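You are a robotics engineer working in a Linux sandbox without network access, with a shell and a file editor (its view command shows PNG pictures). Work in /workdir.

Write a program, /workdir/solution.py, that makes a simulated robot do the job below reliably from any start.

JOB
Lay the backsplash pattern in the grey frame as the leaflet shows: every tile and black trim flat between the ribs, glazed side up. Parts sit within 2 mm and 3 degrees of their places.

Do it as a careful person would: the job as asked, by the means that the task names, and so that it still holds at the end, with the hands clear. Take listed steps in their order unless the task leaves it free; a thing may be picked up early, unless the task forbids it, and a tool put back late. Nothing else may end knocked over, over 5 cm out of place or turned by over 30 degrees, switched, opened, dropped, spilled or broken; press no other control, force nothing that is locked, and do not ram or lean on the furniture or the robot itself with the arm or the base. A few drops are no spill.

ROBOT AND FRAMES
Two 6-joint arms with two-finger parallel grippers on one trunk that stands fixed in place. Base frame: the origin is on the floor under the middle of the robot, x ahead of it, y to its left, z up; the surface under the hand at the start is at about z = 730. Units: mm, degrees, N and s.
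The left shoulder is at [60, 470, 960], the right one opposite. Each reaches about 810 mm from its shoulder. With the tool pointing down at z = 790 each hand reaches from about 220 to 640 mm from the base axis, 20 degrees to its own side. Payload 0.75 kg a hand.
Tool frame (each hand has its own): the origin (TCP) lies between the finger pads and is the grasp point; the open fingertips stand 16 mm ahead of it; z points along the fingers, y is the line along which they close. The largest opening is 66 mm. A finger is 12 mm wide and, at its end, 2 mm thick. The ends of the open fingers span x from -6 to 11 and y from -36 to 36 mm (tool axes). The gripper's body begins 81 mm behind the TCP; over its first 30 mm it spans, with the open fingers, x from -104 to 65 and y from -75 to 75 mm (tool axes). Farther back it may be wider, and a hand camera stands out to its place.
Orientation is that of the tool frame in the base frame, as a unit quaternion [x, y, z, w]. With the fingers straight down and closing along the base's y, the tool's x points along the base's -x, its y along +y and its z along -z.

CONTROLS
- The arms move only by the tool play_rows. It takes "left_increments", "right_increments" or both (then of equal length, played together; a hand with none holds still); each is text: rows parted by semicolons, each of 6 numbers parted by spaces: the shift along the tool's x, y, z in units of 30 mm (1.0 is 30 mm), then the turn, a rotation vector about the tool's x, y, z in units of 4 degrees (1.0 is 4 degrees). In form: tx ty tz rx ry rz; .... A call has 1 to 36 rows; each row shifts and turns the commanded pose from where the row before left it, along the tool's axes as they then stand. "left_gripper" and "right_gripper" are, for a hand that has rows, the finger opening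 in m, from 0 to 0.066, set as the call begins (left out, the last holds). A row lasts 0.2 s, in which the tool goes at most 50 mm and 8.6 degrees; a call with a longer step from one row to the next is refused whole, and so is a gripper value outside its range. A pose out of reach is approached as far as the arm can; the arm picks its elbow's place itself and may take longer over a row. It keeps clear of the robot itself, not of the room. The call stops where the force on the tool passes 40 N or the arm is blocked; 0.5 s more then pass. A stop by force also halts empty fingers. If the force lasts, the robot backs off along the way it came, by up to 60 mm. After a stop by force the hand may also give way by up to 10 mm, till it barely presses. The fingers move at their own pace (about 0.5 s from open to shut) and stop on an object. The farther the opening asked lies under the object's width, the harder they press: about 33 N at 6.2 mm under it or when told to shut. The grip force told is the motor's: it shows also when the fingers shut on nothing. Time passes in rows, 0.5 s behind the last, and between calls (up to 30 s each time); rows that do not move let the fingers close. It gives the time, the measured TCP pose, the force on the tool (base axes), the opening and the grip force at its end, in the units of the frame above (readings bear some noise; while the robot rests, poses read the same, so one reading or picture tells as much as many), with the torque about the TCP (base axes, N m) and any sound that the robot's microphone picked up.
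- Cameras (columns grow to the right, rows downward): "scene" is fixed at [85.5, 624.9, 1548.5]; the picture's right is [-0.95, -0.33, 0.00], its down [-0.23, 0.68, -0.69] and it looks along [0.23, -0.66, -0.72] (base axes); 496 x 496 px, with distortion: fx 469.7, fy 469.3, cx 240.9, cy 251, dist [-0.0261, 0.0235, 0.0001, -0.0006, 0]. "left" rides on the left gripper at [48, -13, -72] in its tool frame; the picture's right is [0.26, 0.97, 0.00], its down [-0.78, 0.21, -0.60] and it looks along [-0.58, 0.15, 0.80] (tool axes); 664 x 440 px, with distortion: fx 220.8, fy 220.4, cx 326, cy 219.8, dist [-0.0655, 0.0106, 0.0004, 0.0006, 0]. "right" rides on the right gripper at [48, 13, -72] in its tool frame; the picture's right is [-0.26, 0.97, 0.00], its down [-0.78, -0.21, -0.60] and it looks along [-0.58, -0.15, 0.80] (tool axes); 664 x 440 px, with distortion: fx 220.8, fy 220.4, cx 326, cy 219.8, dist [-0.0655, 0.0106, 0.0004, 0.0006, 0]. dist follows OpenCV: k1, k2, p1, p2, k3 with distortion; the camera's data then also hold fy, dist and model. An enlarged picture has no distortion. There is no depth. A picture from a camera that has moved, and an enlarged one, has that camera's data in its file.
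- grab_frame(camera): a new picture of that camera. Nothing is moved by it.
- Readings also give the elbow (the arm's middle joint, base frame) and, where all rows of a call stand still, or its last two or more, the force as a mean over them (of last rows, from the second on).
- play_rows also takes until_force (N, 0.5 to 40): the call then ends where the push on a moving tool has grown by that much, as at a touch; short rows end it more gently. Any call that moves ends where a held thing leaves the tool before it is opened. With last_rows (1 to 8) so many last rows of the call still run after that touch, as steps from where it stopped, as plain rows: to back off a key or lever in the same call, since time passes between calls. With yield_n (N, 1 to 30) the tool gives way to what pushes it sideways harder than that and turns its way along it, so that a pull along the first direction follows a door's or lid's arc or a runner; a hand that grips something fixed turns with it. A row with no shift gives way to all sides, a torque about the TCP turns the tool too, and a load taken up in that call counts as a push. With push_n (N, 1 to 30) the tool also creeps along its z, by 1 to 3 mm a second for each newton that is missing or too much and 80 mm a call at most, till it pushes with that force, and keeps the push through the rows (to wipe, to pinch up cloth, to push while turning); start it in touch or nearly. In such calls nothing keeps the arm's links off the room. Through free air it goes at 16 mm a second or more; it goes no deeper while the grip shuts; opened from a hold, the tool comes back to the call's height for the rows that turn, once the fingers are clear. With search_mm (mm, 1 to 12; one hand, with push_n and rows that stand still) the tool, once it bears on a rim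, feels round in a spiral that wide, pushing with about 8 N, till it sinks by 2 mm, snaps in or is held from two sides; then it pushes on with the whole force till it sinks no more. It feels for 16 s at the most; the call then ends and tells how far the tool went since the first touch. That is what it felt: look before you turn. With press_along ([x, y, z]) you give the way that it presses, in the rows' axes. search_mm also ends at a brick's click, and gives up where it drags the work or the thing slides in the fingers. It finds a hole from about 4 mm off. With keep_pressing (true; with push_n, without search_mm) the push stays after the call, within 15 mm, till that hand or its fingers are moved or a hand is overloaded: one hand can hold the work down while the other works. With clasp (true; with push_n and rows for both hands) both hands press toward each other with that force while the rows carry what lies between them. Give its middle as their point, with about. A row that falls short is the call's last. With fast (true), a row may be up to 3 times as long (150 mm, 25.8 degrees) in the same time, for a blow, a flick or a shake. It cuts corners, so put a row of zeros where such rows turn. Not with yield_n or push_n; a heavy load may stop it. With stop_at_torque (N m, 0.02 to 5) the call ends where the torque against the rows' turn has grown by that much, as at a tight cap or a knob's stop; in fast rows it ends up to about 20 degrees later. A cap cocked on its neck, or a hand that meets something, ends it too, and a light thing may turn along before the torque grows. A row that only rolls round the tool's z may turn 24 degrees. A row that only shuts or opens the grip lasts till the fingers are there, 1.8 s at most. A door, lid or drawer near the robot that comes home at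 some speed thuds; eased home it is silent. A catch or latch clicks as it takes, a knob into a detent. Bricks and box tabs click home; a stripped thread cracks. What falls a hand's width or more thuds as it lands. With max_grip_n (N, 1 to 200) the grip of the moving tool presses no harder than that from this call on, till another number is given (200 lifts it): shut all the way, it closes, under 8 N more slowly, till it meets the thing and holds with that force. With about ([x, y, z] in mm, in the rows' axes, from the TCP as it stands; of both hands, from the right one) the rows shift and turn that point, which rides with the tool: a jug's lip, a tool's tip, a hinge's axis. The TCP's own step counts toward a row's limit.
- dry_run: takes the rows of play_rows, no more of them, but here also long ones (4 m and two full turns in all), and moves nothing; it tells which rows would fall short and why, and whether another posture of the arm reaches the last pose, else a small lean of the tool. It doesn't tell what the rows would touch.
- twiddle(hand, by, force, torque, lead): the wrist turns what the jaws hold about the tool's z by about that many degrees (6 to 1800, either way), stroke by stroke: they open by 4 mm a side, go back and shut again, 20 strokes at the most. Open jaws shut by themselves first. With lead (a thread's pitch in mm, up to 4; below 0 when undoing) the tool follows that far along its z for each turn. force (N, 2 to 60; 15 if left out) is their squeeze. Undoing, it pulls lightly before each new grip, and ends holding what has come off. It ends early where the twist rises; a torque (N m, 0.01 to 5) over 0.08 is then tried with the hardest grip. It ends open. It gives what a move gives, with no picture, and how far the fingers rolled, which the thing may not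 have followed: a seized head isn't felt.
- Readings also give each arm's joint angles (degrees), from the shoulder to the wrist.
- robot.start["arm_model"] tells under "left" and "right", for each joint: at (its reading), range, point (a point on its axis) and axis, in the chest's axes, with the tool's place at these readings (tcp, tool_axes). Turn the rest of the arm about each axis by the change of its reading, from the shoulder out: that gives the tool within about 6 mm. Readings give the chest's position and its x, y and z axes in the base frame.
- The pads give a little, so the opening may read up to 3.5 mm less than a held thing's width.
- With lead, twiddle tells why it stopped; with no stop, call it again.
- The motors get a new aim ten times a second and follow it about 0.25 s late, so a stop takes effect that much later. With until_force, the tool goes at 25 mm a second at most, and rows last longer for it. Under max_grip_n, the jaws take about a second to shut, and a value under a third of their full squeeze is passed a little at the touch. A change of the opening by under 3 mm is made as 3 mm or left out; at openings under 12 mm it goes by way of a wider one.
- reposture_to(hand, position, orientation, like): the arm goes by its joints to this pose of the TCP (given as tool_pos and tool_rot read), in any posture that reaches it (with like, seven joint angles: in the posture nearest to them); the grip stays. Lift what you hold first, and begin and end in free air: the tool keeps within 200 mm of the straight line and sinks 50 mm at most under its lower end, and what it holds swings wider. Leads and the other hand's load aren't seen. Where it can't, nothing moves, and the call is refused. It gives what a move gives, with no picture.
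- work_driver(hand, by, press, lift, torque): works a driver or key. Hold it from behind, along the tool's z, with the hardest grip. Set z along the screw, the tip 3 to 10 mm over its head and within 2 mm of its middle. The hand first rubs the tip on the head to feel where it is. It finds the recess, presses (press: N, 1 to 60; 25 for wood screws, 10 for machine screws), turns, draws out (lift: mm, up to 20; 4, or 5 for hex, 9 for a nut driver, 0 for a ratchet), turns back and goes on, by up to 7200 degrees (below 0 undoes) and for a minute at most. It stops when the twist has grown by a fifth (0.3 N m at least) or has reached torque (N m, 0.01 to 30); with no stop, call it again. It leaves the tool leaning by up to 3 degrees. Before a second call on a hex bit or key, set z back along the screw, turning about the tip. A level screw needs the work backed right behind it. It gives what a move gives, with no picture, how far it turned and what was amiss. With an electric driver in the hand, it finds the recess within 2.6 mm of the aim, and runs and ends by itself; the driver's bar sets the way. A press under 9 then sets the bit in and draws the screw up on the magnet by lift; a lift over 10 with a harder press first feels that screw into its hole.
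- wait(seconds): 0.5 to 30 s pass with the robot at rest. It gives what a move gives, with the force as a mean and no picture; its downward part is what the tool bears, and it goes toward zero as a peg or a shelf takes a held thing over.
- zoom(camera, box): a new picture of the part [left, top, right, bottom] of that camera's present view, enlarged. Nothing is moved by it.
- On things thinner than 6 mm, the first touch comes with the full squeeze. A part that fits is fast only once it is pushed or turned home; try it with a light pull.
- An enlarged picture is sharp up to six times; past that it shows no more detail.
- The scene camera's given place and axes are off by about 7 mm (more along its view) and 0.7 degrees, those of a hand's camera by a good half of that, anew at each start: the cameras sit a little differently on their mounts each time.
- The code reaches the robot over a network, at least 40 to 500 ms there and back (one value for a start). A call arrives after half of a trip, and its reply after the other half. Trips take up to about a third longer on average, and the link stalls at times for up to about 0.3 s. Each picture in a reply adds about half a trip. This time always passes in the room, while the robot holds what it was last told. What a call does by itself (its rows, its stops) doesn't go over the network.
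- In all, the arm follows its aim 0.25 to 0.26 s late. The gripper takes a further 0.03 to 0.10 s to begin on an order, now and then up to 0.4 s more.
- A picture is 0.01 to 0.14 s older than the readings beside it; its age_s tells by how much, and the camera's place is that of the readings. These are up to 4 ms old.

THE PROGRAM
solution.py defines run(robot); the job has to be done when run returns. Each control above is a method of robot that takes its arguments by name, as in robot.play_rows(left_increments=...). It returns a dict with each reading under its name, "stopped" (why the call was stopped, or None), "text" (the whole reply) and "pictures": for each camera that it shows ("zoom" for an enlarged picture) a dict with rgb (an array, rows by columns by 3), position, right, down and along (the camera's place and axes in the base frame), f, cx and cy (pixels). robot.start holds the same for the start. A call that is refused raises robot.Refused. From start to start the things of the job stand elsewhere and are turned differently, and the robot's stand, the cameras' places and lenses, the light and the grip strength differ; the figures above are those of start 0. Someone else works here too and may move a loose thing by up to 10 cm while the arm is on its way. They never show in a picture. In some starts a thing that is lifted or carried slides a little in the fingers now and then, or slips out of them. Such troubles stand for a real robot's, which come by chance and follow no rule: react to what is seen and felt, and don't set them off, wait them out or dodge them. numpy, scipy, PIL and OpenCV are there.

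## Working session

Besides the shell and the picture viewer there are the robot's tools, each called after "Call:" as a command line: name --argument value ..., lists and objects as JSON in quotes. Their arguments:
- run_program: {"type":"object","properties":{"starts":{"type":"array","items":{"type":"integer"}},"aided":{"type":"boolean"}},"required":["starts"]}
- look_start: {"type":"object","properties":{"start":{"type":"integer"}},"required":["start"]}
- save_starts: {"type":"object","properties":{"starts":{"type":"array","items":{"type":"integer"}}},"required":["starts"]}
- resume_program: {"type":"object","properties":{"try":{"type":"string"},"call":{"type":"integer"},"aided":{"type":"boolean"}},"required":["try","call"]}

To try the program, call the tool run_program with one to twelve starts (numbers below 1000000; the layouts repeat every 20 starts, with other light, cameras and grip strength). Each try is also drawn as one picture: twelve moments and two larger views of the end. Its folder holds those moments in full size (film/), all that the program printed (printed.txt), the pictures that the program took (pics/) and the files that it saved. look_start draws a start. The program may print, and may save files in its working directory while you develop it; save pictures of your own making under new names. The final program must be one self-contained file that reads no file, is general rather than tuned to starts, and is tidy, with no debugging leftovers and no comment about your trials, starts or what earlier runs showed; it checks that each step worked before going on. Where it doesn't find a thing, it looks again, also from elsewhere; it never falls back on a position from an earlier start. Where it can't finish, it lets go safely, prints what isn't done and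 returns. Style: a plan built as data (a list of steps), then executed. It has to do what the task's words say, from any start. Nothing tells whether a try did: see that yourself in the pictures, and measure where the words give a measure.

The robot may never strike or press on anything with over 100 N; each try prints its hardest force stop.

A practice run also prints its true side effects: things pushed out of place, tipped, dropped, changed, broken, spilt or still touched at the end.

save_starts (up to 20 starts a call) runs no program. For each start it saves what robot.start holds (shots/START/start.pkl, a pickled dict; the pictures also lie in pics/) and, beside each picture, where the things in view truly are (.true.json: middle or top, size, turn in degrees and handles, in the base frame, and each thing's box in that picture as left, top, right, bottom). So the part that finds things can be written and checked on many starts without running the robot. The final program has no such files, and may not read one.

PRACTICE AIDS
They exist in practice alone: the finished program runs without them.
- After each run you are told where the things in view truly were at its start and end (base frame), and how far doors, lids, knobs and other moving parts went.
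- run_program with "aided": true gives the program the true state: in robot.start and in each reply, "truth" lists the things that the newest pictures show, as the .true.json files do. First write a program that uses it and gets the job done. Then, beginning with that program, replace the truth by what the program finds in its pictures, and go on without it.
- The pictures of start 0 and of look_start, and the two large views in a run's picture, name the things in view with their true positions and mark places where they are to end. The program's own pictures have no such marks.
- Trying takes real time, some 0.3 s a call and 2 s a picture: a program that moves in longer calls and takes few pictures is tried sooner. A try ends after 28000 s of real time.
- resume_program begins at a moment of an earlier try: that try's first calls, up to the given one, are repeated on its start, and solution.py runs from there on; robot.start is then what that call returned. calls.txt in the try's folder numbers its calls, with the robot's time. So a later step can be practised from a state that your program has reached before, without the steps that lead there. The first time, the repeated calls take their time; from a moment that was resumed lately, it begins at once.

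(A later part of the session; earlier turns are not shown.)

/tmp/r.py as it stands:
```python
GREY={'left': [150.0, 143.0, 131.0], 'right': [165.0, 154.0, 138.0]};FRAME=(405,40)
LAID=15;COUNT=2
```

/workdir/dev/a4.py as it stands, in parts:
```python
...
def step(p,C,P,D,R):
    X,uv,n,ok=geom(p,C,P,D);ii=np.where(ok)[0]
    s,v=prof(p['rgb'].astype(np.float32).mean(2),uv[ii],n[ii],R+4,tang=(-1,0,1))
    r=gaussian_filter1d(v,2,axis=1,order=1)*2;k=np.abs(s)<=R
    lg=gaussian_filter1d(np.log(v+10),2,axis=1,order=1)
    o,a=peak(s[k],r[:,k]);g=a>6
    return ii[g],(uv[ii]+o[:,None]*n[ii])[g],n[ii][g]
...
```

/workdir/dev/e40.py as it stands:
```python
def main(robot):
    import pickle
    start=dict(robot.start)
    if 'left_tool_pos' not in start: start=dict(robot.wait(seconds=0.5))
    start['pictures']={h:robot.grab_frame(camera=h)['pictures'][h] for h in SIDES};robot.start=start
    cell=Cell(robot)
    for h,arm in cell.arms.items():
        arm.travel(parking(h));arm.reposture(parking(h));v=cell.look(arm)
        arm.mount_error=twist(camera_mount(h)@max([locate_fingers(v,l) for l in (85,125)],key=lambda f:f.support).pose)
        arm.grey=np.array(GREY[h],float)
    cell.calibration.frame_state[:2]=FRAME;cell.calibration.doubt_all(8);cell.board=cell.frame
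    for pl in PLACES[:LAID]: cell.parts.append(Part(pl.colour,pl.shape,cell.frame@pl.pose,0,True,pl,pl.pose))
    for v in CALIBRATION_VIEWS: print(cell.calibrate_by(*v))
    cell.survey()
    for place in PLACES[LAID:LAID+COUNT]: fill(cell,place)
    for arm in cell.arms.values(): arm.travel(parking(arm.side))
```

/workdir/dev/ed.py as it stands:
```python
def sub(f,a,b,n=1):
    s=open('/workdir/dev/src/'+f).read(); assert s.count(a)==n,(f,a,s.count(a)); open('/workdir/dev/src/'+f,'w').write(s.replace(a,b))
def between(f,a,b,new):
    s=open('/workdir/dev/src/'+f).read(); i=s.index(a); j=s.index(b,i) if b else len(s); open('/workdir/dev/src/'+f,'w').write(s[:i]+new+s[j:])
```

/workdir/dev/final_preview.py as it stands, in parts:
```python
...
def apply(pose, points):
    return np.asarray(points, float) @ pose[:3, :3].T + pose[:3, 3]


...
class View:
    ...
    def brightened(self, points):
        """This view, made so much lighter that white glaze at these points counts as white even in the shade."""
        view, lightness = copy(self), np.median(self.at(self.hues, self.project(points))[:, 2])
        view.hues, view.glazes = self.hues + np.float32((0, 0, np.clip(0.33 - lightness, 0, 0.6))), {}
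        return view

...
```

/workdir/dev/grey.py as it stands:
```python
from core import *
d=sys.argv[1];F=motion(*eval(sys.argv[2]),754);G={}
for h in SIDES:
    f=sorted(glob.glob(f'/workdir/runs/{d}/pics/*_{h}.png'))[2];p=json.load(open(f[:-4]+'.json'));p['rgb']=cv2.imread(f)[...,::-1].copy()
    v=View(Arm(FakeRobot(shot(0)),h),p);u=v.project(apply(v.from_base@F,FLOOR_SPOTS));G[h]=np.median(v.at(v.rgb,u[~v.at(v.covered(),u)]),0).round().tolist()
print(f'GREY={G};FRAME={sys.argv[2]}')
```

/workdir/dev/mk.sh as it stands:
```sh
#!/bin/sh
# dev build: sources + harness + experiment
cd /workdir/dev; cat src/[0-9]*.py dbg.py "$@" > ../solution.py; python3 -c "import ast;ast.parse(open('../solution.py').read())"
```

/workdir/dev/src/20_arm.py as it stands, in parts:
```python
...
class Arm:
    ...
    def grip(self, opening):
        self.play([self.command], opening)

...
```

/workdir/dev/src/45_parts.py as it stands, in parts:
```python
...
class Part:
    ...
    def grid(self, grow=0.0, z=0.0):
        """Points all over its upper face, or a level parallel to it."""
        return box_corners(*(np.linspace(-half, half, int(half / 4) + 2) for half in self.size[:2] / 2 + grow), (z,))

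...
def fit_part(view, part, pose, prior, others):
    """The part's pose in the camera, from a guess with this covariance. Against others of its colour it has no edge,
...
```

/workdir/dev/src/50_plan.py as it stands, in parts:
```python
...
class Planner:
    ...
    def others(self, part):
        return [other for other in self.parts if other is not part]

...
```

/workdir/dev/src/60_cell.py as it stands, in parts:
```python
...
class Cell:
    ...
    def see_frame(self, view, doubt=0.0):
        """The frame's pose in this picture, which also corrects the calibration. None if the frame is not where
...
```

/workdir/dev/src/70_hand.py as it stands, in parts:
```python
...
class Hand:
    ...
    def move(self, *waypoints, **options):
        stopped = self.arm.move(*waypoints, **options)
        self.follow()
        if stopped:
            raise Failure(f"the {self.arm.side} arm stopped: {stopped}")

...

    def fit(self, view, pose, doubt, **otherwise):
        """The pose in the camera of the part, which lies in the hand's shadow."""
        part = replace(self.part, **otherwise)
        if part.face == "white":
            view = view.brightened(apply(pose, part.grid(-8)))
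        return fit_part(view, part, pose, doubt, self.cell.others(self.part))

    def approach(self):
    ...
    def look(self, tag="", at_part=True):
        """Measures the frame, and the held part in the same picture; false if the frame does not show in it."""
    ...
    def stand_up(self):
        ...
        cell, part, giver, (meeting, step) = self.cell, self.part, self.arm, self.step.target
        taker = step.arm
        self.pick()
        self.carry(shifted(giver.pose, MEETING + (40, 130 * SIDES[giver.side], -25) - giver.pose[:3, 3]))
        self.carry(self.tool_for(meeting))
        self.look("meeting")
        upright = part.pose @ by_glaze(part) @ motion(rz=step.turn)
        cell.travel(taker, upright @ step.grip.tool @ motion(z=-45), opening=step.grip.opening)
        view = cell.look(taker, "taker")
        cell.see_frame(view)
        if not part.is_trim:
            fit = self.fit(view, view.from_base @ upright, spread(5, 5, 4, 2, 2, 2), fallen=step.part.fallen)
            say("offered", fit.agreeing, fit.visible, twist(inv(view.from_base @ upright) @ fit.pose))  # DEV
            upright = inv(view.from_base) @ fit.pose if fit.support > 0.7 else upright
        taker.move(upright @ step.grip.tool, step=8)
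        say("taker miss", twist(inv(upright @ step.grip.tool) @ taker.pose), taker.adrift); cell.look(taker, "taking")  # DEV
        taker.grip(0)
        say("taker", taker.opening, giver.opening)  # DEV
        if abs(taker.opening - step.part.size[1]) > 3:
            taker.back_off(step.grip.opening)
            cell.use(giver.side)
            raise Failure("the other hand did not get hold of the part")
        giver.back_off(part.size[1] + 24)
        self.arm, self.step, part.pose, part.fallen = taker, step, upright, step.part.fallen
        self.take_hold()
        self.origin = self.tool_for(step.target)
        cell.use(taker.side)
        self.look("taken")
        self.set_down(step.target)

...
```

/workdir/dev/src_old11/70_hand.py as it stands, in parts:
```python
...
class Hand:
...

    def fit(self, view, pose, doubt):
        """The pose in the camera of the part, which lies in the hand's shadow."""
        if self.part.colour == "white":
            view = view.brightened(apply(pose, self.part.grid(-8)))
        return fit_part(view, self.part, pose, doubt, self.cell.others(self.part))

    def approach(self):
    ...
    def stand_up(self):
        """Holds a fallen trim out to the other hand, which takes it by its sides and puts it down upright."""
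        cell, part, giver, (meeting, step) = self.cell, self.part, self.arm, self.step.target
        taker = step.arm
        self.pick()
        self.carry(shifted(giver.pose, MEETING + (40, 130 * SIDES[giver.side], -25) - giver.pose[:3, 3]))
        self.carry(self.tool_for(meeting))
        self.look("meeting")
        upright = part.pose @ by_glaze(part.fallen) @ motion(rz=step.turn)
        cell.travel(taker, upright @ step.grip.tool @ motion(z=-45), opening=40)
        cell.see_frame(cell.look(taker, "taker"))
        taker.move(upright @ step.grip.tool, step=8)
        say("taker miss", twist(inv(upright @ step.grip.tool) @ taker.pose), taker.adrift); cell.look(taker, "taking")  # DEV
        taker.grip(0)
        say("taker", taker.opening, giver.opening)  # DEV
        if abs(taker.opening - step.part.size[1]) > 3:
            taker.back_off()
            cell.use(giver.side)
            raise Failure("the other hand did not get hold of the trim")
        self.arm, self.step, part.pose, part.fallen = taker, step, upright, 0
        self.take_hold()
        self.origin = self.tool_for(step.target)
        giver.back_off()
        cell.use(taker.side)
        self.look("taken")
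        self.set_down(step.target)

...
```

```bash
cd /workdir/dev; cat src/50_plan.py
```

```text
# ---------------------------------------------------------------- choosing grips

HAND_BULK = np.vstack([box_corners((-100, 65), (-75, 75), (-81, -111)), box_corners((-45, 45), (-95, 95), (-115,)),
                       box_corners((-50, 50), (-50, 50), (-HAND,))])
HAND_UNDERSIDE = np.vstack([box_corners(np.linspace(-104, 65, 8), (-75, -55, -30, 0, 30, 55, 75), (-81,)),
                            box_corners(np.linspace(-104, 65, 8), (-75, 75), (-98,)),
                            box_corners((-45, -15, 15, 45), (-95, 95), (-115,))])
FINGER_OUTSIDE = np.array([corner + height * np.array(edge) for height in (0, 6, 14)
                           for corner, edge in ((TIP_OUTER, EDGE_OUTER), (TIP_FAR + (0, 1.7, 0), (-0.37, 0.44, -1)))])
FINGER_SHANK = np.vstack([box_corners((-20, 30), (26,), (-55,)),
                          [TIP_OUTER + height * EDGE_OUTER for height in (22, 34, 46, 58)]])
PICK_HOVER, LAY_HOVER, CARRY_CLEARANCE = 32.0, 19.0, 14.0
# A shove starts with the middle of the fingertips this far from the part, and touches it after the run-up.
SHOVE_START, RUN_UP = 12.0, 7.0
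LEANS = (0, 8, 16, 22, 27, 31, 35, 38)
# Where one hand holds a fallen part out to the other, and at which headings.
MEETING, MEETING_YAWS = np.array([380.0, 0.0, 850.0]), (-30, 0, 30)
HANDOVER_COST, RETRY_COST = 40.0, 25.0
LINE_OF_SIGHT = np.array([-0.2, 0.0, 0.98])


def both_fingers(points, opening):
    return np.vstack([on_finger(points, sign, opening) for sign in (1, -1)])


def clear_of_trunk(arm, pose, opening=FULL_OPENING, margin=0.0):
    if min(pose[0, 3], pose[0, 3] - HAND * pose[0, 2]) > BASE_FRONT + 160 + margin:
        return True
    as_read = forward(arm.side, arm.joints_for(pose))
    low = apply(as_read, np.vstack([both_fingers(np.vstack([FINGER_SHANK, FINGER_OUTSIDE]), opening), HAND_UNDERSIDE]))
    return (apply(as_read, HAND_BULK)[:, 0].min() > CHEST_FRONT + margin
            and not np.any((low[:, 0] < BASE_FRONT + margin) & (low[:, 2] < BASE_TOP)))


def viewpoint(arm, target, distance, yaws, slant):
    """A pose within reach from which the camera sees the target in the clear part of its picture, with the hand at
    about one of these yaws and leaning by about the slant. It backs off as far as it must to stay above the parts."""
    bearing = np.degrees(np.arctan2(*(target - shoulder(arm.side))[1::-1]))
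    turns = {yaw: wrap(bearing - yaw) for yaw in yaws}
    options = [(abs(lean - slant) + abs(turn) * (0.1 + 0.5 * swing), yaw + swing * turn, lean)
               for yaw, turn in turns.items() for lean in range(-20, 55, 5) for swing in (0, 0.25, 0.5, 0.75, 1)]
    for _, yaw, lean in sorted(options):
        pose = tool_pose(target, yaw, lean) @ motion(*-camera_mount(arm.side)[:3, 3] - distance * LINE_OF_SIGHT)
        lacking = max(0.0, FLOOR_Z + 45 - apply(pose, [TIP, *HAND_UNDERSIDE])[:, 2].min())
        pose = pose @ motion(*lacking / (pose[2, :3] @ LINE_OF_SIGHT) * LINE_OF_SIGHT)
        if arm.reaches(pose, 4) and clear_of_trunk(arm, pose, margin=30):
            return pose
    return None


@dataclass(frozen=True)
class Grip:
    """Where the fingers come down at a part: the tool's lean along the part and its roll across it, how far off the
    middle and how deep the fingertips are, and their opening."""
    lean: float
    roll: float
    offset: float
    depth: float
    opening: float
    cost: float

    @cached_property
    def tool(self):
        """The tool's pose in the part's."""
        pose = motion(rx=self.roll) @ tool_pose((0, 0, 0), lean=self.lean)
        (x, y, _), lowest = apply(pose, TIP), apply(pose, [TIP_NEAR, TIP_FAR])[:, 2].min()
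        return shifted(pose, (self.offset - x, -y, -lowest - self.depth))


def pinches(part, leans, rolls, offsets, depths, rooms):
    """Grips across the part's width, which come down wider than it by the room."""
    return [Grip(lean, roll, offset, depth, part.size[1] + room,
                 abs(lean) + 2 * abs(roll) + 0.25 * abs(offset) + 400 / depth ** 2 + 5 * (14 - room))
            for lean, roll, offset, depth, room in itertools.product(leans, rolls, offsets, depths, rooms)]


def laying_grips(part):
    """Shallow grips, which keep the fingers above the ribs and the laid tiles."""
    return pinches(part, LEANS, (0,), (0, -30) if part.is_trim else (0,), (6.5 if part.is_trim else 5.0,), (14,))


def fetching_grips(part):
    """Grips for merely moving a part, also one that lies close to the robot or to other parts, or leans on them."""
    aside = 12 if part.shape == "square" else 25
    offsets = (-aside,) if part.fallen else (0, aside, -aside)
    depths = (8.0, 5.0, 3.5) if not part.is_trim else (6.0,) if part.fallen else (11.0, 6.5)
    leans = LEANS + (-15, -25) if tilt(part.pose) > 12 else LEANS
    grips = pinches(part, leans, (0,), offsets, depths, (14, 8))
    if part.is_trim:
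        grips += pinches(part, (0, 16, 27, 35), (10, -10, 15, -15, 20, -20, 26, -26), offsets[:1], depths[-1:], (8,))
    elif part.stray:
        grips += pinches(part, (0, 22, 38, 44), (5, -5, 9, -9), offsets, (7.0,), (8,))
    return grips


def taking_grips(part, sign):
    """Grips for taking a part from the other hand, whose fingers are toward its x (sign -1) or away from it."""
    if part.is_trim:
        return pinches(part, (0, -16 * sign), (0,), (30 * sign,), (9.0,), (26,))
    return pinches(part, (20 * sign, 35 * sign), (0,), (12 * sign,), (7.5,), (21,))


def shoving_grips(part, half_length, sign):
    """The fingertips behind a part that is to go along its x (sign 1) or against it. Behind a tile they are spread,
    unless the hand is rolled. A hand that leans over the part starts farther off."""
    depths = (part.size[2] / 2 + 1,) if part.is_trim else (7.0, 3.5)
    return [Grip(sign * lean, roll, -sign * (half_length + SHOVE_START + max(0, -10 - lean) * depth / 25), depth,
                 0.0 if roll or part.is_trim else 20.0, abs(lean - 20) / 2 + abs(roll) + 400 / depth ** 2)
            for lean in (-30, -20, -10, 0, 10, 20, 30, 38) for roll in (0, 12, -12, 24, -24) for depth in depths]


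@dataclass
class Entry:
    """How a part enters its place: tipped, one corner first, and then drawn toward that corner of the ribs."""
    seat: np.ndarray
    toward: np.ndarray
    roll: float
    pitch: float
    slack: np.ndarray

    @property
    def direction(self):
        """Toward which corner of the frame the part is drawn."""
        return tuple(np.round(self.seat[:2, :2] @ self.toward))

    def corner(self, part):
        return part.size * (*self.toward / 2, -1)

    def pose(self, part, gap):
        """The part's pose in the frame with its low corner this far from home: along, across and above."""
        corner = self.corner(part)
        return (self.seat @ motion(*corner + np.multiply(gap, (*-self.toward, 1)), -self.toward[1] * self.roll,
                                   self.toward[0] * self.pitch) @ motion(*-corner))


def by_glaze(part):
    """The pose of a fallen part's glazed face in that of its upper face."""
    _, width, height = part.size
    if part.is_trim:
        return motion(0, part.fallen * width / 2, -height / 2, rx=-90 * part.fallen)
    return motion(z=-height, rx=180)


def meetings(part, side):
    """Poses in which this hand may hold a fallen part out to the other: rolled so that the glaze faces it."""
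    sign = SIDES[side]
    if part.is_trim:
        turns = [motion(rx=-35 * sign) @ motion(rz=180 * (part.fallen == sign))]
    else:
        turns = [motion(z=60, rx=-roll * sign) @ motion(rz=90 * sign) for roll in (60, 75, 90, 105)]
    return [motion(*MEETING, rz=yaw) @ turn for yaw in MEETING_YAWS for turn in turns]


@dataclass
class Step:
    """What one arm does with a part, which is turned so against its grip: lay it by an entry, put it down at a pose,
    stand it up with the other arm's step, shove it by a distance, or clear it away from another part."""
    cost: float
    arm: Arm
    part: Part
    grip: Grip
    turn: float
    action: str = None
    target: object = None


def cheapest(steps, count=None):
    return sorted((step for step in steps if step.cost < np.inf), key=lambda step: step.cost)[:count]


@dataclass
class Planner:
    """Chooses arms and grips that are within reach and clear of everything, for the parts as they lie."""
    arms: list
    frame: np.ndarray
    board: np.ndarray
    parts: list
    failures: Counter

    def others(self, part):
        return [other for other in self.parts if other is not part]

    def headroom(self, points):
        """How far the lowest of these points is above the board and the ribs."""
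        return (points[:, 2] - np.where(over_frame(self.frame, points), self.frame[2, 3] + RIB_HEIGHT, BOARD_Z)).min()

    def covers(self, part, place):
        """Whether a loose part lies over this place."""
        spots = Part(place.colour, place.shape, None).grid(-2)
        return not part.place and part.spans(apply(self.frame @ place.pose, spots)).any()

    def strain(self, arm, part, pose, grip, laying=False):
        """How awkward the grip is with the part at this pose; infinite if it is out of reach or not clear."""
        tool = pose @ grip.tool
        joints = arm.joints_for(tool)
        if not (tool[2, 2] < -0.2 and within_limits(joints, 1) and arm.reaches(raised(tool, PICK_HOVER), 0.5)
                and clear_of_trunk(arm, tool, grip.opening)):
            return np.inf
        body = apply(tool, HAND_UNDERSIDE)
        tips = [both_fingers(FINGER_OUTSIDE, width) for width in (min(part.size[1], grip.opening), grip.opening)]
        if self.headroom(body) < 8 or self.headroom(apply(tool, np.vstack(tips))) < (-4 if laying else 1):
            return np.inf
        fingers = apply(tool, np.vstack([both_fingers(FINGER_SHANK, part.size[1]), *([] if laying else tips)]))
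        lowest = body[:, 2].min()
        for other in self.others(part):
            near = norm(other.pose[:2, 3] - tool[:2, 3]) < other.size[0] / 2 + 90
            low = lowest < other.pose[2, 3] + 25
            if near and other.contains(fingers, 1).any() or low and other.contains(body, 6).any():
                return np.inf
        _, lift, elbow, _, _, spin = joints
        return abs(spin) / 15 + max(0.0, 55 - elbow) + 2 * max(0.0, lift - 64)

    def takes(self, arm, part, pose, grips, turns=None):
        """The ways in which the arm can come down at the part if it lies at this pose, the cheapest first."""
        return cheapest(Step(grip.cost + RETRY_COST * self.failures[arm.side, grip]
                             + self.strain(arm, part, pose @ motion(rz=turn), grip), arm, part, grip, turn)
                        for grip in grips for turn in turns or part.turns)

    def fetches(self, arm, part):
        """The ways to take the part as it lies, each with the best depth and opening."""
        steps = self.takes(arm, part, part.pose, fetching_grips(part))
        return cheapest({(step.grip.lean, step.grip.roll, step.grip.offset, part.fallen and step.turn): step
                         for step in steps[::-1]}.values())

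    def entries(self, part, place):
        """The ways into a place, with their costs. A trim is laid sticking out over the rib at one end."""
        length, width, height = SIZES[place.shape]
        laid = [other for other in self.parts if other.place]
        if any(self.covers(other, place) for other in self.others(part)):
            return
        for turn, end, side in itertools.product(part.turns, (1, -1), (1, -1)):
            seat, toward = place.pose @ motion(rz=turn), np.array([end, side])

            def taken(xs, ys):
                spots = apply(self.frame @ seat, box_corners(xs, ys, (6 - height,)))
                return any(other.contains(spots).any() for other in laid)

            low_side, high_side = (taken((-length / 4, length / 4), (y * (width / 2 + 8),)) for y in (side, -side))
            high_end = taken((-end * (length / 2 + 8),), (0,))
            if not part.is_trim:
                slack = np.array([1.5 if high_end else 3.5, 3.0 - high_side])
                for roll in (10, 13, 17, 21)[high_side:]:
                    yield (1.5 * (roll - 10) + 15 * high_end + 130 * low_side,
                           Entry(seat, toward, roll, np.degrees(3.8 / length), slack))
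            elif seat[:2, 1] @ seat[:2, 3] * side < 0 and not high_end:
                for roll, out in itertools.product((12, 15, 18, 22), (18, 0.2 * length, 0.35 * length)):
                    yield (2 * (roll - 12) + 0.1 * out + 6 * (end < 0),
                           Entry(seat, toward, roll, np.degrees(RIB_HEIGHT / (length - out)), np.array([out, 4.0])))

    def ways_in(self, arm, part, place):
        """For each grip with which this arm can lay the part: the cost of the best entry, the grip and that entry."""
        entries = sorted(((cost + RETRY_COST * self.failures[arm.side, entry.direction], entry)
                          for cost, entry in self.entries(part, place)), key=first)
        ways = []
        for grip in laying_grips(part):
            best = (np.inf, grip, None)
            for cost, entry in entries:
                if cost < best[0]:
                    cost += self.strain(arm, part, self.frame @ entry.pose(part, (*entry.slack, 0)), grip, laying=True)
                    best = min(best, (cost, grip, entry), key=first)
            ways.append(best)
        return sorted((way for way in ways if way[0] < np.inf), key=lambda way: way[0] + way[1].cost)

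    def lays(self, arm, part, pose, ways):
        """The steps that take the part from this pose into its place."""
        return cheapest(replace(step, cost=step.cost + cost + norm((pose - self.frame)[:2, 3]) / 100,
                                action="lay", target=entry)
                        for cost, grip, entry in ways for step in self.takes(arm, part, pose, [grip]))

    def rests_on_board(self, part, shifts=(40, 30, 20, 60, 90)):
        """Free poses on the board for the part: a little farther out, or beside the frame, the nearest first."""
        spots = [motion(part.pose[0, 3] + shift, part.pose[1, 3], rz=heading(part.pose)) for shift in shifts]
        spots += sorted((self.board @ motion(x, sign * y) for x in (-45, -110, 20) for y in range(205, 390, 35)
                         for sign in (1, -1) if part.is_trim or not shifts),
                        key=lambda spot: norm((spot - part.pose)[:2, 3]))
        for spot in spots:
            pose = raised(spot, BOARD_Z + part.size[2] - spot[2, 3])
            surroundings = apply(pose, part.grid(8))
            if (on_board(self.board, surroundings, margin=35).all() and not over_frame(self.frame, surroundings).any()
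                    and not any(other.spans(surroundings).any() for other in self.others(part))):
                yield 0, pose

    def rests(self, part, arms):
        """Poses in which the part stands firm and level on the ribs and the laid tiles. Each comes with a cost, for
        how much of its outline would not show against tiles of its own colour."""
        others = self.others(part)
        support = np.vstack([apply(self.frame, RIB_POINTS), *(apply(other.pose, other.grid(-3)) for other in others)])
        obstacles = [other for other in others if other.is_trim or not other.place]
        size, surroundings = part.size, part.grid(12)
        rim = sample_lines(rectangle(*size[:2] + 12), 8.0, 0.0)[0]
        yaws, step = ((0, 90), 24) if part.is_trim else (range(0, 90 if part.shape == "square" else 180, 15), 12)
        spots = [self.frame @ motion(x, y, rz=yaw)
                 for x in range(-72, 73, step) for y in range(-120, 121, step) for yaw in yaws]
        for spot in sorted(spots, key=lambda spot: max(norm(spot[:2, 3] - shoulder(arm.side)[:2]) for arm in arms)):
            below = apply(inv(spot), support)
            margins = (np.abs(below[:, :2]) - size[:2] / 2).max(1)
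            height = below[margins < 12, 2].max(initial=0.0)
            firm = below[(margins < -1) & (below[:, 2] > height - 2), :2].astype(np.float32)
            if len(firm) < 3 or cv2.pointPolygonTest(cv2.convexHull(firm), (0.0, 0.0), True) < min(8, size[1] / 5):
                continue
            blended = sum(other.spans(apply(spot, rim)).mean() for other in others if other.colour == part.colour)
            if (blended < 0.4 and on_board(self.board, apply(spot, rim)).all()
                    and not any(other.spans(apply(spot, surroundings)).any() for other in obstacles)):
                yield 80 * blended, raised(spot, height + size[2])

    def handovers(self, fetches, taker, ways):
        """Steps that fetch a part and put it down, farther out on the board or on the frame, for the taker to lay."""
        giver, part, best = fetches[0].arm, fetches[0].part, []
        rests = itertools.chain(self.rests_on_board(part), self.rests(part, (giver, taker)))
        for count, (rest_cost, rest) in enumerate(rests):
            if count > (60 if best else 300):
                break
            for lay, fetch in itertools.product(self.lays(taker, part, rest, ways)[:1], fetches):
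                swing = abs(wrap(heading(rest) - heading(part.pose), 180)) * part.is_trim
                cost = HANDOVER_COST + rest_cost + fetch.cost + lay.cost + swing / 4
                if not (best and best[0].cost < cost + 5):
                    best = cheapest(best + [
                        replace(fetch, cost=cost + put.cost, action="put_down", target=rest @ motion(rz=put.turn))
                        for put in self.takes(giver, part, rest, [replace(fetch.grip, roll=0, cost=0)])], 1)
        return best

    def set_asides(self, fetch):
        """The step, if there is one, that goes on from a fetch to put the part down on a free spot beside the frame."""
        part = fetch.part
        puts = (replace(fetch, cost=fetch.cost + put.cost, action="put_down", target=rest @ motion(rz=put.turn))
                for _, rest in self.rests_on_board(part, ()) if not part.spans(rest[:3, 3], 25)
                for put in self.takes(fetch.arm, part, rest, [replace(fetch.grip, roll=0)]))
        return list(itertools.islice(puts, 1))

    def stand_ups(self, part, place):
        """Steps that hold a fallen part out to the other hand, which takes it by its sides and puts it down."""
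        standing, steps = replace(part, fallen=0), []
        then = replace(self, parts=[*self.others(part), standing])
        grips = {0: taking_grips(standing, 1), 180: taking_grips(standing, -1)}
        for giver, taker in itertools.permutations(self.arms):
            offers = []
            for fetch in self.fetches(giver, part):
                held = replace(part, fallen=-part.fallen if fetch.turn == 180 else part.fallen)
                for meeting, turn in itertools.product(meetings(held, giver.side), grips):
                    cost = fetch.cost + self.strain(giver, part, meeting, replace(fetch.grip, roll=0))
                    takes = then.takes(taker, standing, meeting @ by_glaze(held), grips[turn], [turn])
                    offers += [replace(fetch, cost=cost + take.cost, target=(meeting, take)) for take in takes]
            for offer in cheapest(offers, 1):
                meeting, take = offer.target
                puts = [put for layer in self.arms
                        for put in then.handovers([take], layer, then.ways_in(layer, standing, place)[:3])]
                steps += [replace(offer, cost=offer.cost + put.cost, action="stand_up", target=(meeting, put))
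                          for put in puts or then.set_asides(replace(take, cost=take.cost + 3 * HANDOVER_COST))]
        return steps

    def shoves(self, part, way, distance):
        """Steps that shove the part this far, at this angle to its length."""
        steps = []
        for arm, sign in itertools.product(self.arms, (1, -1)):
            turn = (way + 90 - 90 * sign) % 360
            grips = shoving_grips(part, part.size[way // 90 % 2] / 2, sign)
            goal = part.pose @ motion(rz=turn) @ motion(sign * (RUN_UP + distance))
            steps += [replace(step, cost=step.cost + self.strain(arm, part, goal, step.grip, laying=True),
                              action="shove", target=sign * distance)
                      for step in self.takes(arm, part, part.pose, grips, [turn])]
        return cheapest(steps)

    def shoves_home(self, part, place):
        """Steps for a part that is nearly in its place: a shove from the side on which it rides on a rib. Once
        its other side is down between the ribs, it is pushed until it stops."""
        offsets = part.offsets_from(self.frame @ place.pose)
        if part.fallen or np.any(np.abs(offsets) > ((150, 4, 12) if part.is_trim else (9, 9, 9))):
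            return []
        options = []
        for way in (0, 180) if part.is_trim else (0, 90, 180, 270):
            ahead = motion(rz=way)[:3, 0]
            leading = part.corners()[::2] @ ahead > 0
            distance = -(offsets @ ahead).mean()
            options.append((distance + offsets[~leading, 2].mean() - offsets[leading, 2].mean(), way,
                            distance + (PLAY + 3 if offsets[leading, 2].min() < 3 else 1)))
        return self.shoves(part, *max(options)[1:])

    def shoves_clear(self, part):
        """Steps that shove a part, which no grip fits, away from what hems it in, or along it and past its end."""
        if any(self.fetches(arm, part) for arm in self.arms):
            return []
        grips = fetching_grips(part)
        longest = max(50.0, 0.6 * part.size[0])
        lengthwise = (0.38 * part.size[0], longest) if part.is_trim else (80, 120, 170, 230)
        shifts = [*itertools.product((15, 30, 50), (0, 90, 180, 270)), *itertools.product(lengthwise, (0, 180))]
        for easy_or_all, (distance, way) in itertools.product((grips[:12], grips), shifts):
            goal = part.pose @ motion(*distance * motion(rz=way)[:3, 0])
            if not over_frame(self.frame, apply(goal, part.grid())).any():
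                goal = motion(*goal[:2, 3], BOARD_Z + part.size[2], rz=heading(goal))
            if (not any(other.contains(apply(goal, part.grid(-2, -4))).any() for other in self.others(part))
                    and self.headroom(apply(goal, part.grid(-2, -part.size[2]))) > -RIB_HEIGHT - 3
                    and any(self.takes(arm, part, goal, easy_or_all) for arm in self.arms)):
                steps = self.shoves(part, way, min(distance, longest) + 2)
                if steps:
                    return steps
        return []

    def clears(self, part):
        """Steps that take away a loose part on which this one leans, or which hems it in."""
        spots, steps = apply(part.pose, part.grid()), []
        for other, arm in itertools.product(self.others(part), self.arms):
            closeness = not other.place and other.spans(spots, 2).mean() + other.spans(spots, 12).mean()
            for fetch in self.fetches(arm, other)[:4] if closeness else ():
                steps += [replace(put, cost=put.cost - 100 * closeness, action="clear_away", target=(put.target, part))
                          for put in self.set_asides(fetch)]
        return cheapest(steps)

    def steps(self, parts, place):
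        """Steps that bring one of these parts nearer to this place, the cheapest first."""
        upright = [part for part in parts if not part.fallen]
        if not upright:
            return cheapest(step for part in parts for step in self.stand_ups(part, place))
        ways = {arm: self.ways_in(arm, upright[0], place) for arm in self.arms}
        steps = [step for arm in self.arms for part in upright for step in self.lays(arm, part, part.pose, ways[arm])]
        for giver in self.arms:
            takers = [arm for arm in self.arms if ways[arm] and all(
                HANDOVER_COST + ways[arm][0][0] + ways[arm][0][1].cost + 10 < step.cost for step in steps)]
            nearest = sorted(upright, key=lambda part: abs(norm(part.pose[:3, 3] - shoulder(giver.side)) - 450))
            fetches = takers and next(filter(None, (self.fetches(giver, part) for part in nearest)), None)
            for taker in takers if fetches else ():
                steps += self.handovers(fetches, taker, ways[taker][:3])
        return cheapest(steps)

    def next_step(self, place):
        """The best step toward filling a place, or None. A stray part comes first, as it may be in the way."""
        loose = [part for part in self.parts if part.kind == place.kind and not part.place]
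        loose = [part for part in loose if self.covers(part, place)] or loose
        loose = [part for part in loose if not any(other.contains(apply(part.pose, part.grid(-4, 6))).any()
                                                   for other in self.others(part))] or loose
        strays = [part for part in loose if part.stray]
        choices = [*((self.shoves_home, part, place) for part in strays if self.failures["shove"] < 3),
                   (self.steps, strays, place), *itertools.product((self.shoves_clear, self.clears), strays),
                   (self.steps, loose, place), *itertools.product((self.shoves_clear, self.clears), loose)]
        return next((step for options, *arguments in choices for step in options(*arguments)), None)
```

```bash
cd /workdir/dev; cp -r src src_old12; cat > tmp_ed.py <<'EOF'
from ed import *
sub('70_hand.py','''    def fit(self, view, pose, doubt, **otherwise):
        """The pose in the camera of the part, which lies in the hand's shadow."""
        part = replace(self.part, **otherwise)
        if part.face == "white":
            view = view.brightened(apply(pose, part.grid(-8)))
        return fit_part(view, part, pose, doubt, self.cell.others(self.part))
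''','''    def fit(self, view, pose, doubt):
        """The pose in the camera of the part, which lies in the hand's shadow."""
        if self.part.face == "white":
            view = view.brightened(apply(pose, self.part.grid(-8)))
        return fit_part(view, self.part, pose, doubt, self.cell.others(self.part))
''')
between('70_hand.py','''        view = cell.look(taker, "taker")
''','''        taker.move(upright @ step.grip.tool, step=8)
''','''        cell.see_frame(cell.look(taker, "taker"))
''')
sub('70_hand.py','''        self.arm, self.step, part.pose, part.fallen = taker, step, upright, step.part.fallen
''','''        self.arm, self.step, part.pose, part.fallen = taker, step, upright, 0
        part.fallen = step.part.fallen  # DEV
''')
EOF
python3 tmp_ed.py; sed -n '/def stand_up/,/def shove/p' src/70_hand.py; cat e30.py; cat rn.sh; grep -n "slip\|leav\|fingers" /workdir/runs/043_start1022/printed.txt | head; sed -n 115,140p /workdir/runs/043_start1022/calls.txt | cut -c1-160
```

```text
    def stand_up(self):
        """Holds a fallen part out to the other hand, which takes it by its sides and puts it down glaze up."""
        cell, part, giver, (meeting, step) = self.cell, self.part, self.arm, self.step.target
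        taker = step.arm
        self.pick()
        self.carry(shifted(giver.pose, MEETING + (40, 130 * SIDES[giver.side], -25) - giver.pose[:3, 3]))
        self.carry(self.tool_for(meeting))
        self.look("meeting")
        upright = part.pose @ by_glaze(part) @ motion(rz=step.turn)
        cell.travel(taker, upright @ step.grip.tool @ motion(z=-45), opening=step.grip.opening)
        cell.see_frame(cell.look(taker, "taker"))
        taker.move(upright @ step.grip.tool, step=8)
        say("taker miss", twist(inv(upright @ step.grip.tool) @ taker.pose), taker.adrift); cell.look(taker, "taking")  # DEV
        taker.grip(0)
        say("taker", taker.opening, giver.opening)  # DEV
        if abs(taker.opening - step.part.size[1]) > 3:
            taker.back_off(step.grip.opening)
            cell.use(giver.side)
            raise Failure("the other hand did not get hold of the part")
        giver.back_off(part.size[1] + 24)
        self.arm, self.step, part.pose, part.fallen = taker, step, upright, 0
        part.fallen = step.part.fallen  # DEV
        self.take_hold()
        self.origin = self.tool_for(step.target)
        cell.use(taker.side)
        self.look("taken")
        self.set_down(step.target)

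    def shove(self):

_carry=Hand.carry;DROPPED=set();RNG=[];P_TILE,P_TRIM=0.1,0.75
def carry(self,goal):
    if not RNG: RNG.append(np.random.default_rng(int(self.cell.robot.start['pictures']['left']['rgb'].sum())))
    if self.place.name not in DROPPED and RNG[0].random()<(P_TRIM if self.part.is_trim else P_TILE):
        DROPPED.add(self.place.name);self.cell.robot.drop=(self.arm.side,RNG[0].random(),self.part.size[1]+14)
    _carry(self,goal)
Hand.carry=carry
def main(robot):
    cell=Cell(robot);bad=0
    for number,(name,action,arguments) in enumerate(PLAN):
        try:
            action(cell,*arguments);checkpoint(cell,number)
        except (Failure,robot.Refused) as f:
            print('Could not',name,f);bad+=1
            break
        except StopIteration: break
    for arm in cell.arms.values(): arm.travel(parking(arm.side))
#!/bin/sh
# ./rn.sh FOLDER CALL LOST COUNT : go on from the picture taken at that call
cd /workdir/dev; echo "FOLDER='$1';CALL=$2;LOST=$3;COUNT=[0]*$4" > /tmp/r.py; ./mk.sh /tmp/r.py e32.py
115 246.1 s grab_frame
116 248.1 s play_rows
117 249.6 s play_rows
118 251.0 s play_rows
119 252.2 s play_rows
120 253.4 s play_rows
121 255.2 s play_rows
122 256.5 s play_rows
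123 256.9 s grab_frame
124 260.6 s play_rows
125 262.1 s play_rows
126 263.7 s play_rows
127 264.9 s play_rows
128 266.2 s reposture_to
129 271.4 s play_rows
130 271.9 s grab_frame
131 276.7 s play_rows
132 281.1 s play_rows
133 281.7 s grab_frame
134 285.0 s play_rows
135 285.5 s grab_frame
136 288.9 s play_rows
137 289.5 s grab_frame
138 292.7 s play_rows
139 293.1 s grab_frame
140 296.5 s play_rows
```

```bash
cd /workdir/dev; cat src/20_arm.py
```

```text
# ---------------------------------------------------------------- the arms

SIDES = {"left": 1, "right": -1}
ELBOW_OFFSET, UPPER_ARM, FOREARM, HAND = 59.55, 300.0, 300.0, 199.7
# The wrist stays this near to the shoulder, since a straight elbow may flip over.
STRETCH = 600.0
DOWN = np.diag([-1.0, 1.0, -1.0, 1.0])
FULL_OPENING = 66.0
# The middle between the fingertips, in the tool frame, and the height at which it crosses the board when empty.
TIP, TRAVEL_Z = np.array([2.9, 0.0, 17.3]), 815.0
# The robot keeps its hands in front of its chest, and their low parts in front of its base.
CHEST_FRONT, BASE_FRONT, BASE_TOP = 125.0, 183.0, 840.0
# How far the command leads each joint (friction and sag), turning backward and forward.
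JOINT_LEAD = np.array([[-0.1, -2.1, -0.65, -0.12, -0.25, -0.05], [0.1, -0.4, -0.05, 0.0, 0.1, 0.2]])


def shoulder(side):
    return np.array([60.0, 470.0 * SIDES[side], 960.0])


def forward(side, joints):
    """The tool's pose at these joint angles."""
    waist, lift, elbow, roll, bend, spin = joints
    return (motion(*shoulder(side), rz=waist) @ motion(ry=lift) @ motion(ELBOW_OFFSET, 0, UPPER_ARM, ry=elbow)
            @ motion(z=FOREARM, rz=roll) @ motion(ry=bend) @ motion(rz=spin) @ motion(z=HAND))


def inverse(side, pose):
    """The joint angles for a tool pose; out of reach they give a stretched arm."""
    wrist = pose[:3, 3] - HAND * pose[:3, 2] - shoulder(side)
    upper, crank = np.hypot(ELBOW_OFFSET, UPPER_ARM), np.arctan2(ELBOW_OFFSET, UPPER_ARM)
    fold = np.arccos(np.clip((wrist @ wrist - upper ** 2 - FOREARM ** 2) / (2 * upper * FOREARM), -1, 1))
    lift = (np.arctan2(norm(wrist[:2]), wrist[2]) - crank
            - np.arctan2(FOREARM * np.sin(fold), upper + FOREARM * np.cos(fold)))
    waist, lift, elbow = np.degrees([np.arctan2(wrist[1], wrist[0]), lift, crank + fold])
    rest = (motion(rz=waist) @ motion(ry=lift + elbow))[:3, :3].T @ pose[:3, :3]
    return np.r_[waist, lift, elbow, np.degrees([np.arctan2(rest[1, 2], rest[0, 2]), np.arccos(min(1.0, rest[2, 2])),
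                                                 np.arctan2(rest[2, 1], -rest[2, 0])])]


def wrist_room(joints):
    """How many degrees the wrist is bent beyond the straight line where it would flip over."""
    roll, bend = np.radians(joints[3]), joints[4]
    return bend * (np.cos(roll) + 0.7 * abs(np.sin(roll))) - 12


def within_limits(joints, margin):
    _, lift, elbow, _, bend, spin = joints
    return (lift < 68 - margin and 30 + 2 * margin < elbow < 165 and bend < 122 - margin and abs(spin) < 165
            and wrist_room(joints) > 0)


def tool_pose(position, yaw=0.0, lean=0.0):
    """The tool pointing down, turned by yaw, with the wrist leaning toward the camera's side."""
    return motion(*position, rz=yaw) @ DOWN @ motion(ry=-lean)


def parking(side):
    return tool_pose((340, 440 * SIDES[side], 930))


def reading(reply, side):
    pose = motion(*reply[side + "_tool_pos"])
    pose[:3, :3] = Rotation.from_quat(reply[side + "_tool_rot"]).as_matrix()
    return pose


class Arm:
    """One arm. It takes true poses and allows for the joints' offsets, sag and friction."""

    def __init__(self, robot, side):
        self.robot, self.side = robot, side
        self.offsets = np.zeros(6)
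        self.mount_error = np.zeros(6)
        self.grey = None
        self.leads = JOINT_LEAD.copy()
        self.turning = np.zeros(6, int)
        self.command, self.adrift = reading(robot.start, side), True
        self.read(robot.start)

    def read(self, reply):
        self.joints = inverse(self.side, reading(reply, self.side))
        self.opening = reply[self.side + "_opening"]

    @property
    def pose(self):
        return forward(self.side, self.joints + self.offsets)

    @property
    def lead(self):
        return inverse(self.side, self.command) - self.joints

    def joints_for(self, pose):
        """The joint readings for a true pose, or for one drawn toward the shoulder if the arm would overstretch."""
        x, y, z = pose[:3, 3] - HAND * pose[:3, 2] - shoulder(self.side)
        excess = max(0.0, 1 - np.sqrt(max(STRETCH ** 2 - z ** 2, 1.0)) / np.hypot(x, y))
        return inverse(self.side, shifted(pose, (-excess * x, -excess * y, 0))) - self.offsets

    def reaches(self, pose, margin=0.0):
        return within_limits(self.joints_for(pose), margin)

    def line(self, start, goal, step):
        """Poses on a straight line. The hand turns the way that keeps its wrist off the stop, and does not flip it."""
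        def chart(pose):
            axis = np.cross(pose[:3, 2], (0, 0, 1))
            lean = axis / max(norm(axis), 1e-9) * tilt(pose)
            yaw, bearing = heading(motion(0, 0, 0, *-lean) @ pose @ DOWN), inverse(self.side, pose)[0]
            return np.r_[pose[:3, 3], bearing + wrap(yaw - bearing), apply(motion(rz=-yaw), lean)[:2]]

        begin, end = chart(start), chart(goal)
        count = int(max(norm((end - begin)[:3]) / step, norm((end - begin)[3:]) / 6.5)) + 1
        poses = [motion(*point[:3], rz=point[3]) @ motion(rx=point[4], ry=point[5]) @ DOWN
                 for point in np.linspace(begin, end, count + 1)[1:]]
        for pose in poses[:-1]:
            upright = -min(0.0, wrist_room(self.joints_for(pose)))
            sideways = motion(rz=inverse(self.side, pose)[0])[:3, 1]
            pose[:3, :3] = motion(0, 0, 0, *sideways * upright)[:3, :3] @ pose[:3, :3]
            pose[2, 3] += 0.7 * upright
        return poses

    def play(self, commands, opening=None, **options):
        """Sends the command through these poses (as the motors read them); returns why it stopped, if it did.
        After a stop or a row out of reach the robot sets the command anew, and it is no longer known exactly."""
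        rows = []
        for command in commands:
            whole = twist(inv(self.command) @ command)
            count = int(max(norm(whole[:3]) / 48, norm(whole[3:]) / 8.4)) + 1
            for left in range(count, 0, -1):
                step = twist(inv(self.command) @ command) / left
                self.command = self.command @ motion(*step)
                rows.append(" ".join(f"{value:.5f}" for value in step / (30, 30, 30, 4, 4, 4)))
        if opening is not None:
            options[self.side + "_gripper"] = float(np.clip(opening, 0, FULL_OPENING)) / 1000
        for done in range(0, len(rows), 36):
            options[self.side + "_increments"] = ";".join(rows[done:done + 36])
            reply = self.robot.play_rows(**options)
            self.read(reply)
            if reply["stopped"] or "out of reach" in reply["text"]:
                self.command, self.adrift = reading(reply, self.side), True
                return reply["stopped"]
        return None

    def move(self, *waypoints, step=32.0, learn=0.15, **options):
        """Moves through true poses. In free air it also learns, at this rate, how far each joint trails."""
        start, joints, lead, commands = self.pose, self.joints, self.lead, []
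        for goal in waypoints:
            for pose in self.line(start, goal, step):
                change = self.joints_for(pose) - joints
                moving = np.abs(change) > 0.03
                self.turning = np.where(moving, change > 0, self.turning)
                lead = np.where(moving, self.leads[self.turning, range(6)], lead)
                joints = np.where(moving, joints + change, joints)
                commands.append(forward(self.side, joints + lead))
            start = goal
        driven = np.abs(joints - self.joints) > 0.25
        stopped = self.play(commands, **options)
        if learn and not self.adrift:
            lesson = driven * np.clip(self.lead - self.leads[self.turning, range(6)], -0.8, 0.8)
            self.leads += 0.15 * lesson
            self.leads[self.turning, range(6)] += learn * lesson
        return stopped

    def travel(self, goal, height=TRAVEL_Z, load=(TIP,), farthest=np.inf, **options):
        """Goes up, across and down, with a pause at the corners, which the trailing arm would cut. On the way across,
        the load (points in the tool frame) stays above the height, and its low parts stay between the robot's base
        and the farthest x."""
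        def lifted(pose):
            pose = raised(pose, max(0.0, height - apply(pose, load)[:, 2].min()))
            xs = [x for x, _, z in apply(pose, load) if z < BASE_TOP] or [BASE_FRONT]
            return shifted(pose, (np.clip(0, BASE_FRONT - min(xs), farthest - max(xs)), 0, 0))

        start, end = lifted(self.pose), lifted(goal)
        if self.adrift:
            self.regain(start)
        across = map(lifted, self.line(start, end, 40))
        stopped = self.move(start, start, start, *across, end, end, goal, step=45, **options)
        if self.adrift and not stopped:
            self.regain(end)
            stopped = self.move(end, goal)
        return stopped

    def regain(self, pose):
        """Makes the command known again, in the free air above this pose."""
        self.move(raised(pose, 25))
        with suppress(self.robot.Refused):
            self.reposture(raised(pose, 25))

    def settle(self, goal, tolerance, tries=6):
        """Comes down on the goal until the fingertips are within the tolerance (level, vertical, angle) of it."""
        aim = goal
        for attempt in range(tries):
            if attempt:
                self.move(raised(aim, 8), step=6, learn=0.3)
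            if self.move(aim, step=6, learn=0.35) or self.adrift or self.is_at(goal, tolerance):
                return
            aim = raised(aim, np.clip(0.3 * (apply(goal, TIP) - apply(self.pose, TIP))[2], -0.6, 1.0))

    def is_at(self, goal, tolerance):
        miss = apply(goal, TIP) - apply(self.pose, TIP)
        angle = norm(twist(inv(self.pose) @ goal)[3:])
        return bool(np.all(np.array([norm(miss[:2]), abs(miss[2]), angle]) <= tolerance))

    def reposture(self, goal):
        """Goes to a pose by the joints, after which the command is known exactly."""
        joints = self.joints_for(goal) + self.leads.mean(0)
        command = forward(self.side, joints)
        self.read(self.robot.reposture_to(
            hand=self.side, position=command[:3, 3].tolist(),
            orientation=Rotation.from_matrix(command[:3, :3]).as_quat().tolist(),
            like=np.insert(joints * ((-1, 1, 1, -1, 1, -1) if self.side == "left" else 1), 2, 0).tolist()))
        self.command, self.adrift = command, False

    def grip(self, opening):
        self.play([self.command], opening)

    def back_off(self, opening):
        """Lets go of what the other hand holds too."""
        self.grip(opening)
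        self.move(self.pose @ motion(z=-60), step=12, learn=0)

    def relax(self):
        """Stops pressing on whatever the hand touches."""
        self.play([forward(self.side, self.joints + self.leads.mean(0))])
```

```bash
cd /workdir/dev; cat /workdir/runs/043_start1022/printed.txt | head; python3 grey.py 043_start1022 "(455,90)" > /tmp/r.py; echo "LAID=[3,4,5];TODO=[2,1,0]" >> /tmp/r.py; sed -e 's/PLACES\[:LAID\]/[PLACES[k] for k in LAID]/' -e 's/PLACES\[LAID:LAID+COUNT\]/[PLACES[k] for k in TODO]/' e40.py > e41.py; ./mk.sh /tmp/r.py e41.py; cat /tmp/r.py; tail -5 ../solution.py
```

```text
blue square tile at row 1, column 3: the part is no longer where it was seen
blue square tile at row 1, column 3: the left arm stopped on its way: stopped in row 8 (left hand): the held thing left the tool; the commanded pose is now the measured one
blue square tile at row 1, column 3: the left arm stopped on its way: stopped in row 9 (left hand): the held thing left the tool; the commanded pose is now the measured one
white square tile at row 1, column 2: the left arm stopped on its way: stopped in row 8 (left hand): the held thing left the tool; the commanded pose is now the measured one
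Could not lay the far row of tiles: no part for the blue square tile at row 1, column 1 is within reach. Not done: lay the far row of tiles, lay the green long tile at row 2, column 3, lay the white long tile at row 2, column 1, lay the yellow square tile at row 3, column 2, lay the green long tile at row 3, column 1, lay the white long tile at row 4, column 2, lay the white long tile at row 2, column 4, lay the green long tile at row 3, column 4, lay the yellow square tile at row 3, column 5, lay the green long tile at row 2, column 6, lay the white long tile at row 4, column 5, lay the far trim, lay the left trim, lay the right trim, lay the near trim, check the pattern.
GREY={'left': [171.0, 162.0, 150.0], 'right': [119.0, 117.0, 108.0]};FRAME=(455,90)
LAID=[3,4,5];TODO=[2,1,0]
    for pl in [PLACES[k] for k in LAID]: cell.parts.append(Part(pl.colour,pl.shape,cell.frame@pl.pose,0,True,pl,pl.pose))
    for v in CALIBRATION_VIEWS: print(cell.calibrate_by(*v))
    cell.survey()
    for place in [PLACES[k] for k in TODO]: fill(cell,place)
    for arm in cell.arms.values(): arm.travel(parking(arm.side))
```

Call:
resume_program --try "043_start1022" --call 133 --aided true

```text
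start 1022: the program ran to its end; ended at 2323 s after 993 calls; force stops 0; side effects: none; picture: runs/045_start1022/film.png
truly, at the start (base frame, mm): setting frame middle [455.0, 90.0, 750.0], turned -90.0 degrees; long tile middle [405.0, 329.0, 748.0], turned 3.0 degrees; long tile middle [405.0, 495.0, 748.0], turned -2.0 degrees; long tile middle [523.0, 412.0, 748.0], turned 0.0 degrees; long tile middle [287.0, 329.0, 748.0], turned 2.0 degrees; square tile middle [445.0, -235.0, 748.0], turned -93.0 degrees; long tile middle [405.0, 412.0, 748.0], turned 3.0 degrees; long tile middle [523.0, 329.0, 748.0], turned -2.0 degrees; long tile middle [287.0, 412.0, 748.0], turned 0.0 degrees; long tile middle [537.0, 497.0, 748.0], turned -7.0 degrees; square tile middle [365.0, -315.0, 748.0], turned -93.0 degrees; square tile middle [268.0, -226.0, 748.0], turned 174.0 degrees; square tile middle [445.0, -315.0, 748.0], turned -92.0 degrees; square tile middle [525.0, -235.0, 748.0], turned -90.0 degrees; square tile middle [285.0, -315.0, 748.0], turned -88.0 degrees; square tile middle [525.0, -315.0, 748.0], turned -93.0 degrees
truly, at the end (base frame, mm): setting frame middle [455.0, 90.0, 750.0], turned -90.0 degrees; long tile middle [405.0, 329.0, 748.0], turned 3.0 degrees; long tile middle [405.0, 495.0, 748.0], turned -2.0 degrees; long tile middle [523.0, 412.0, 748.0], turned 0.0 degrees; long tile middle [287.0, 329.0, 748.0], turned 2.0 degrees; square tile middle [445.0, -235.0, 748.0], turned -93.0 degrees; long tile middle [405.0, 412.0, 748.0], turned 3.0 degrees; long tile middle [523.0, 329.0, 748.0], turned -2.0 degrees; long tile middle [287.0, 412.0, 748.0], turned 0.0 degrees; long tile middle [537.0, 497.0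, 748.0], turned -7.0 degrees; square tile middle [365.0, -315.0, 748.0], turned -93.0 degrees; square tile middle [527.0, 210.0, 760.0], turned 90.0 degrees; square tile middle [527.0, 162.0, 760.0], turned -90.0 degrees; square tile middle [527.0, -30.0, 760.0], turned -90.0 degrees; square tile middle [527.0, 114.0, 760.0], turned -91.0 degrees; square tile middle [527.0, 18.0, 760.0], turned 0.0 degrees
calls 993 s 2320
```

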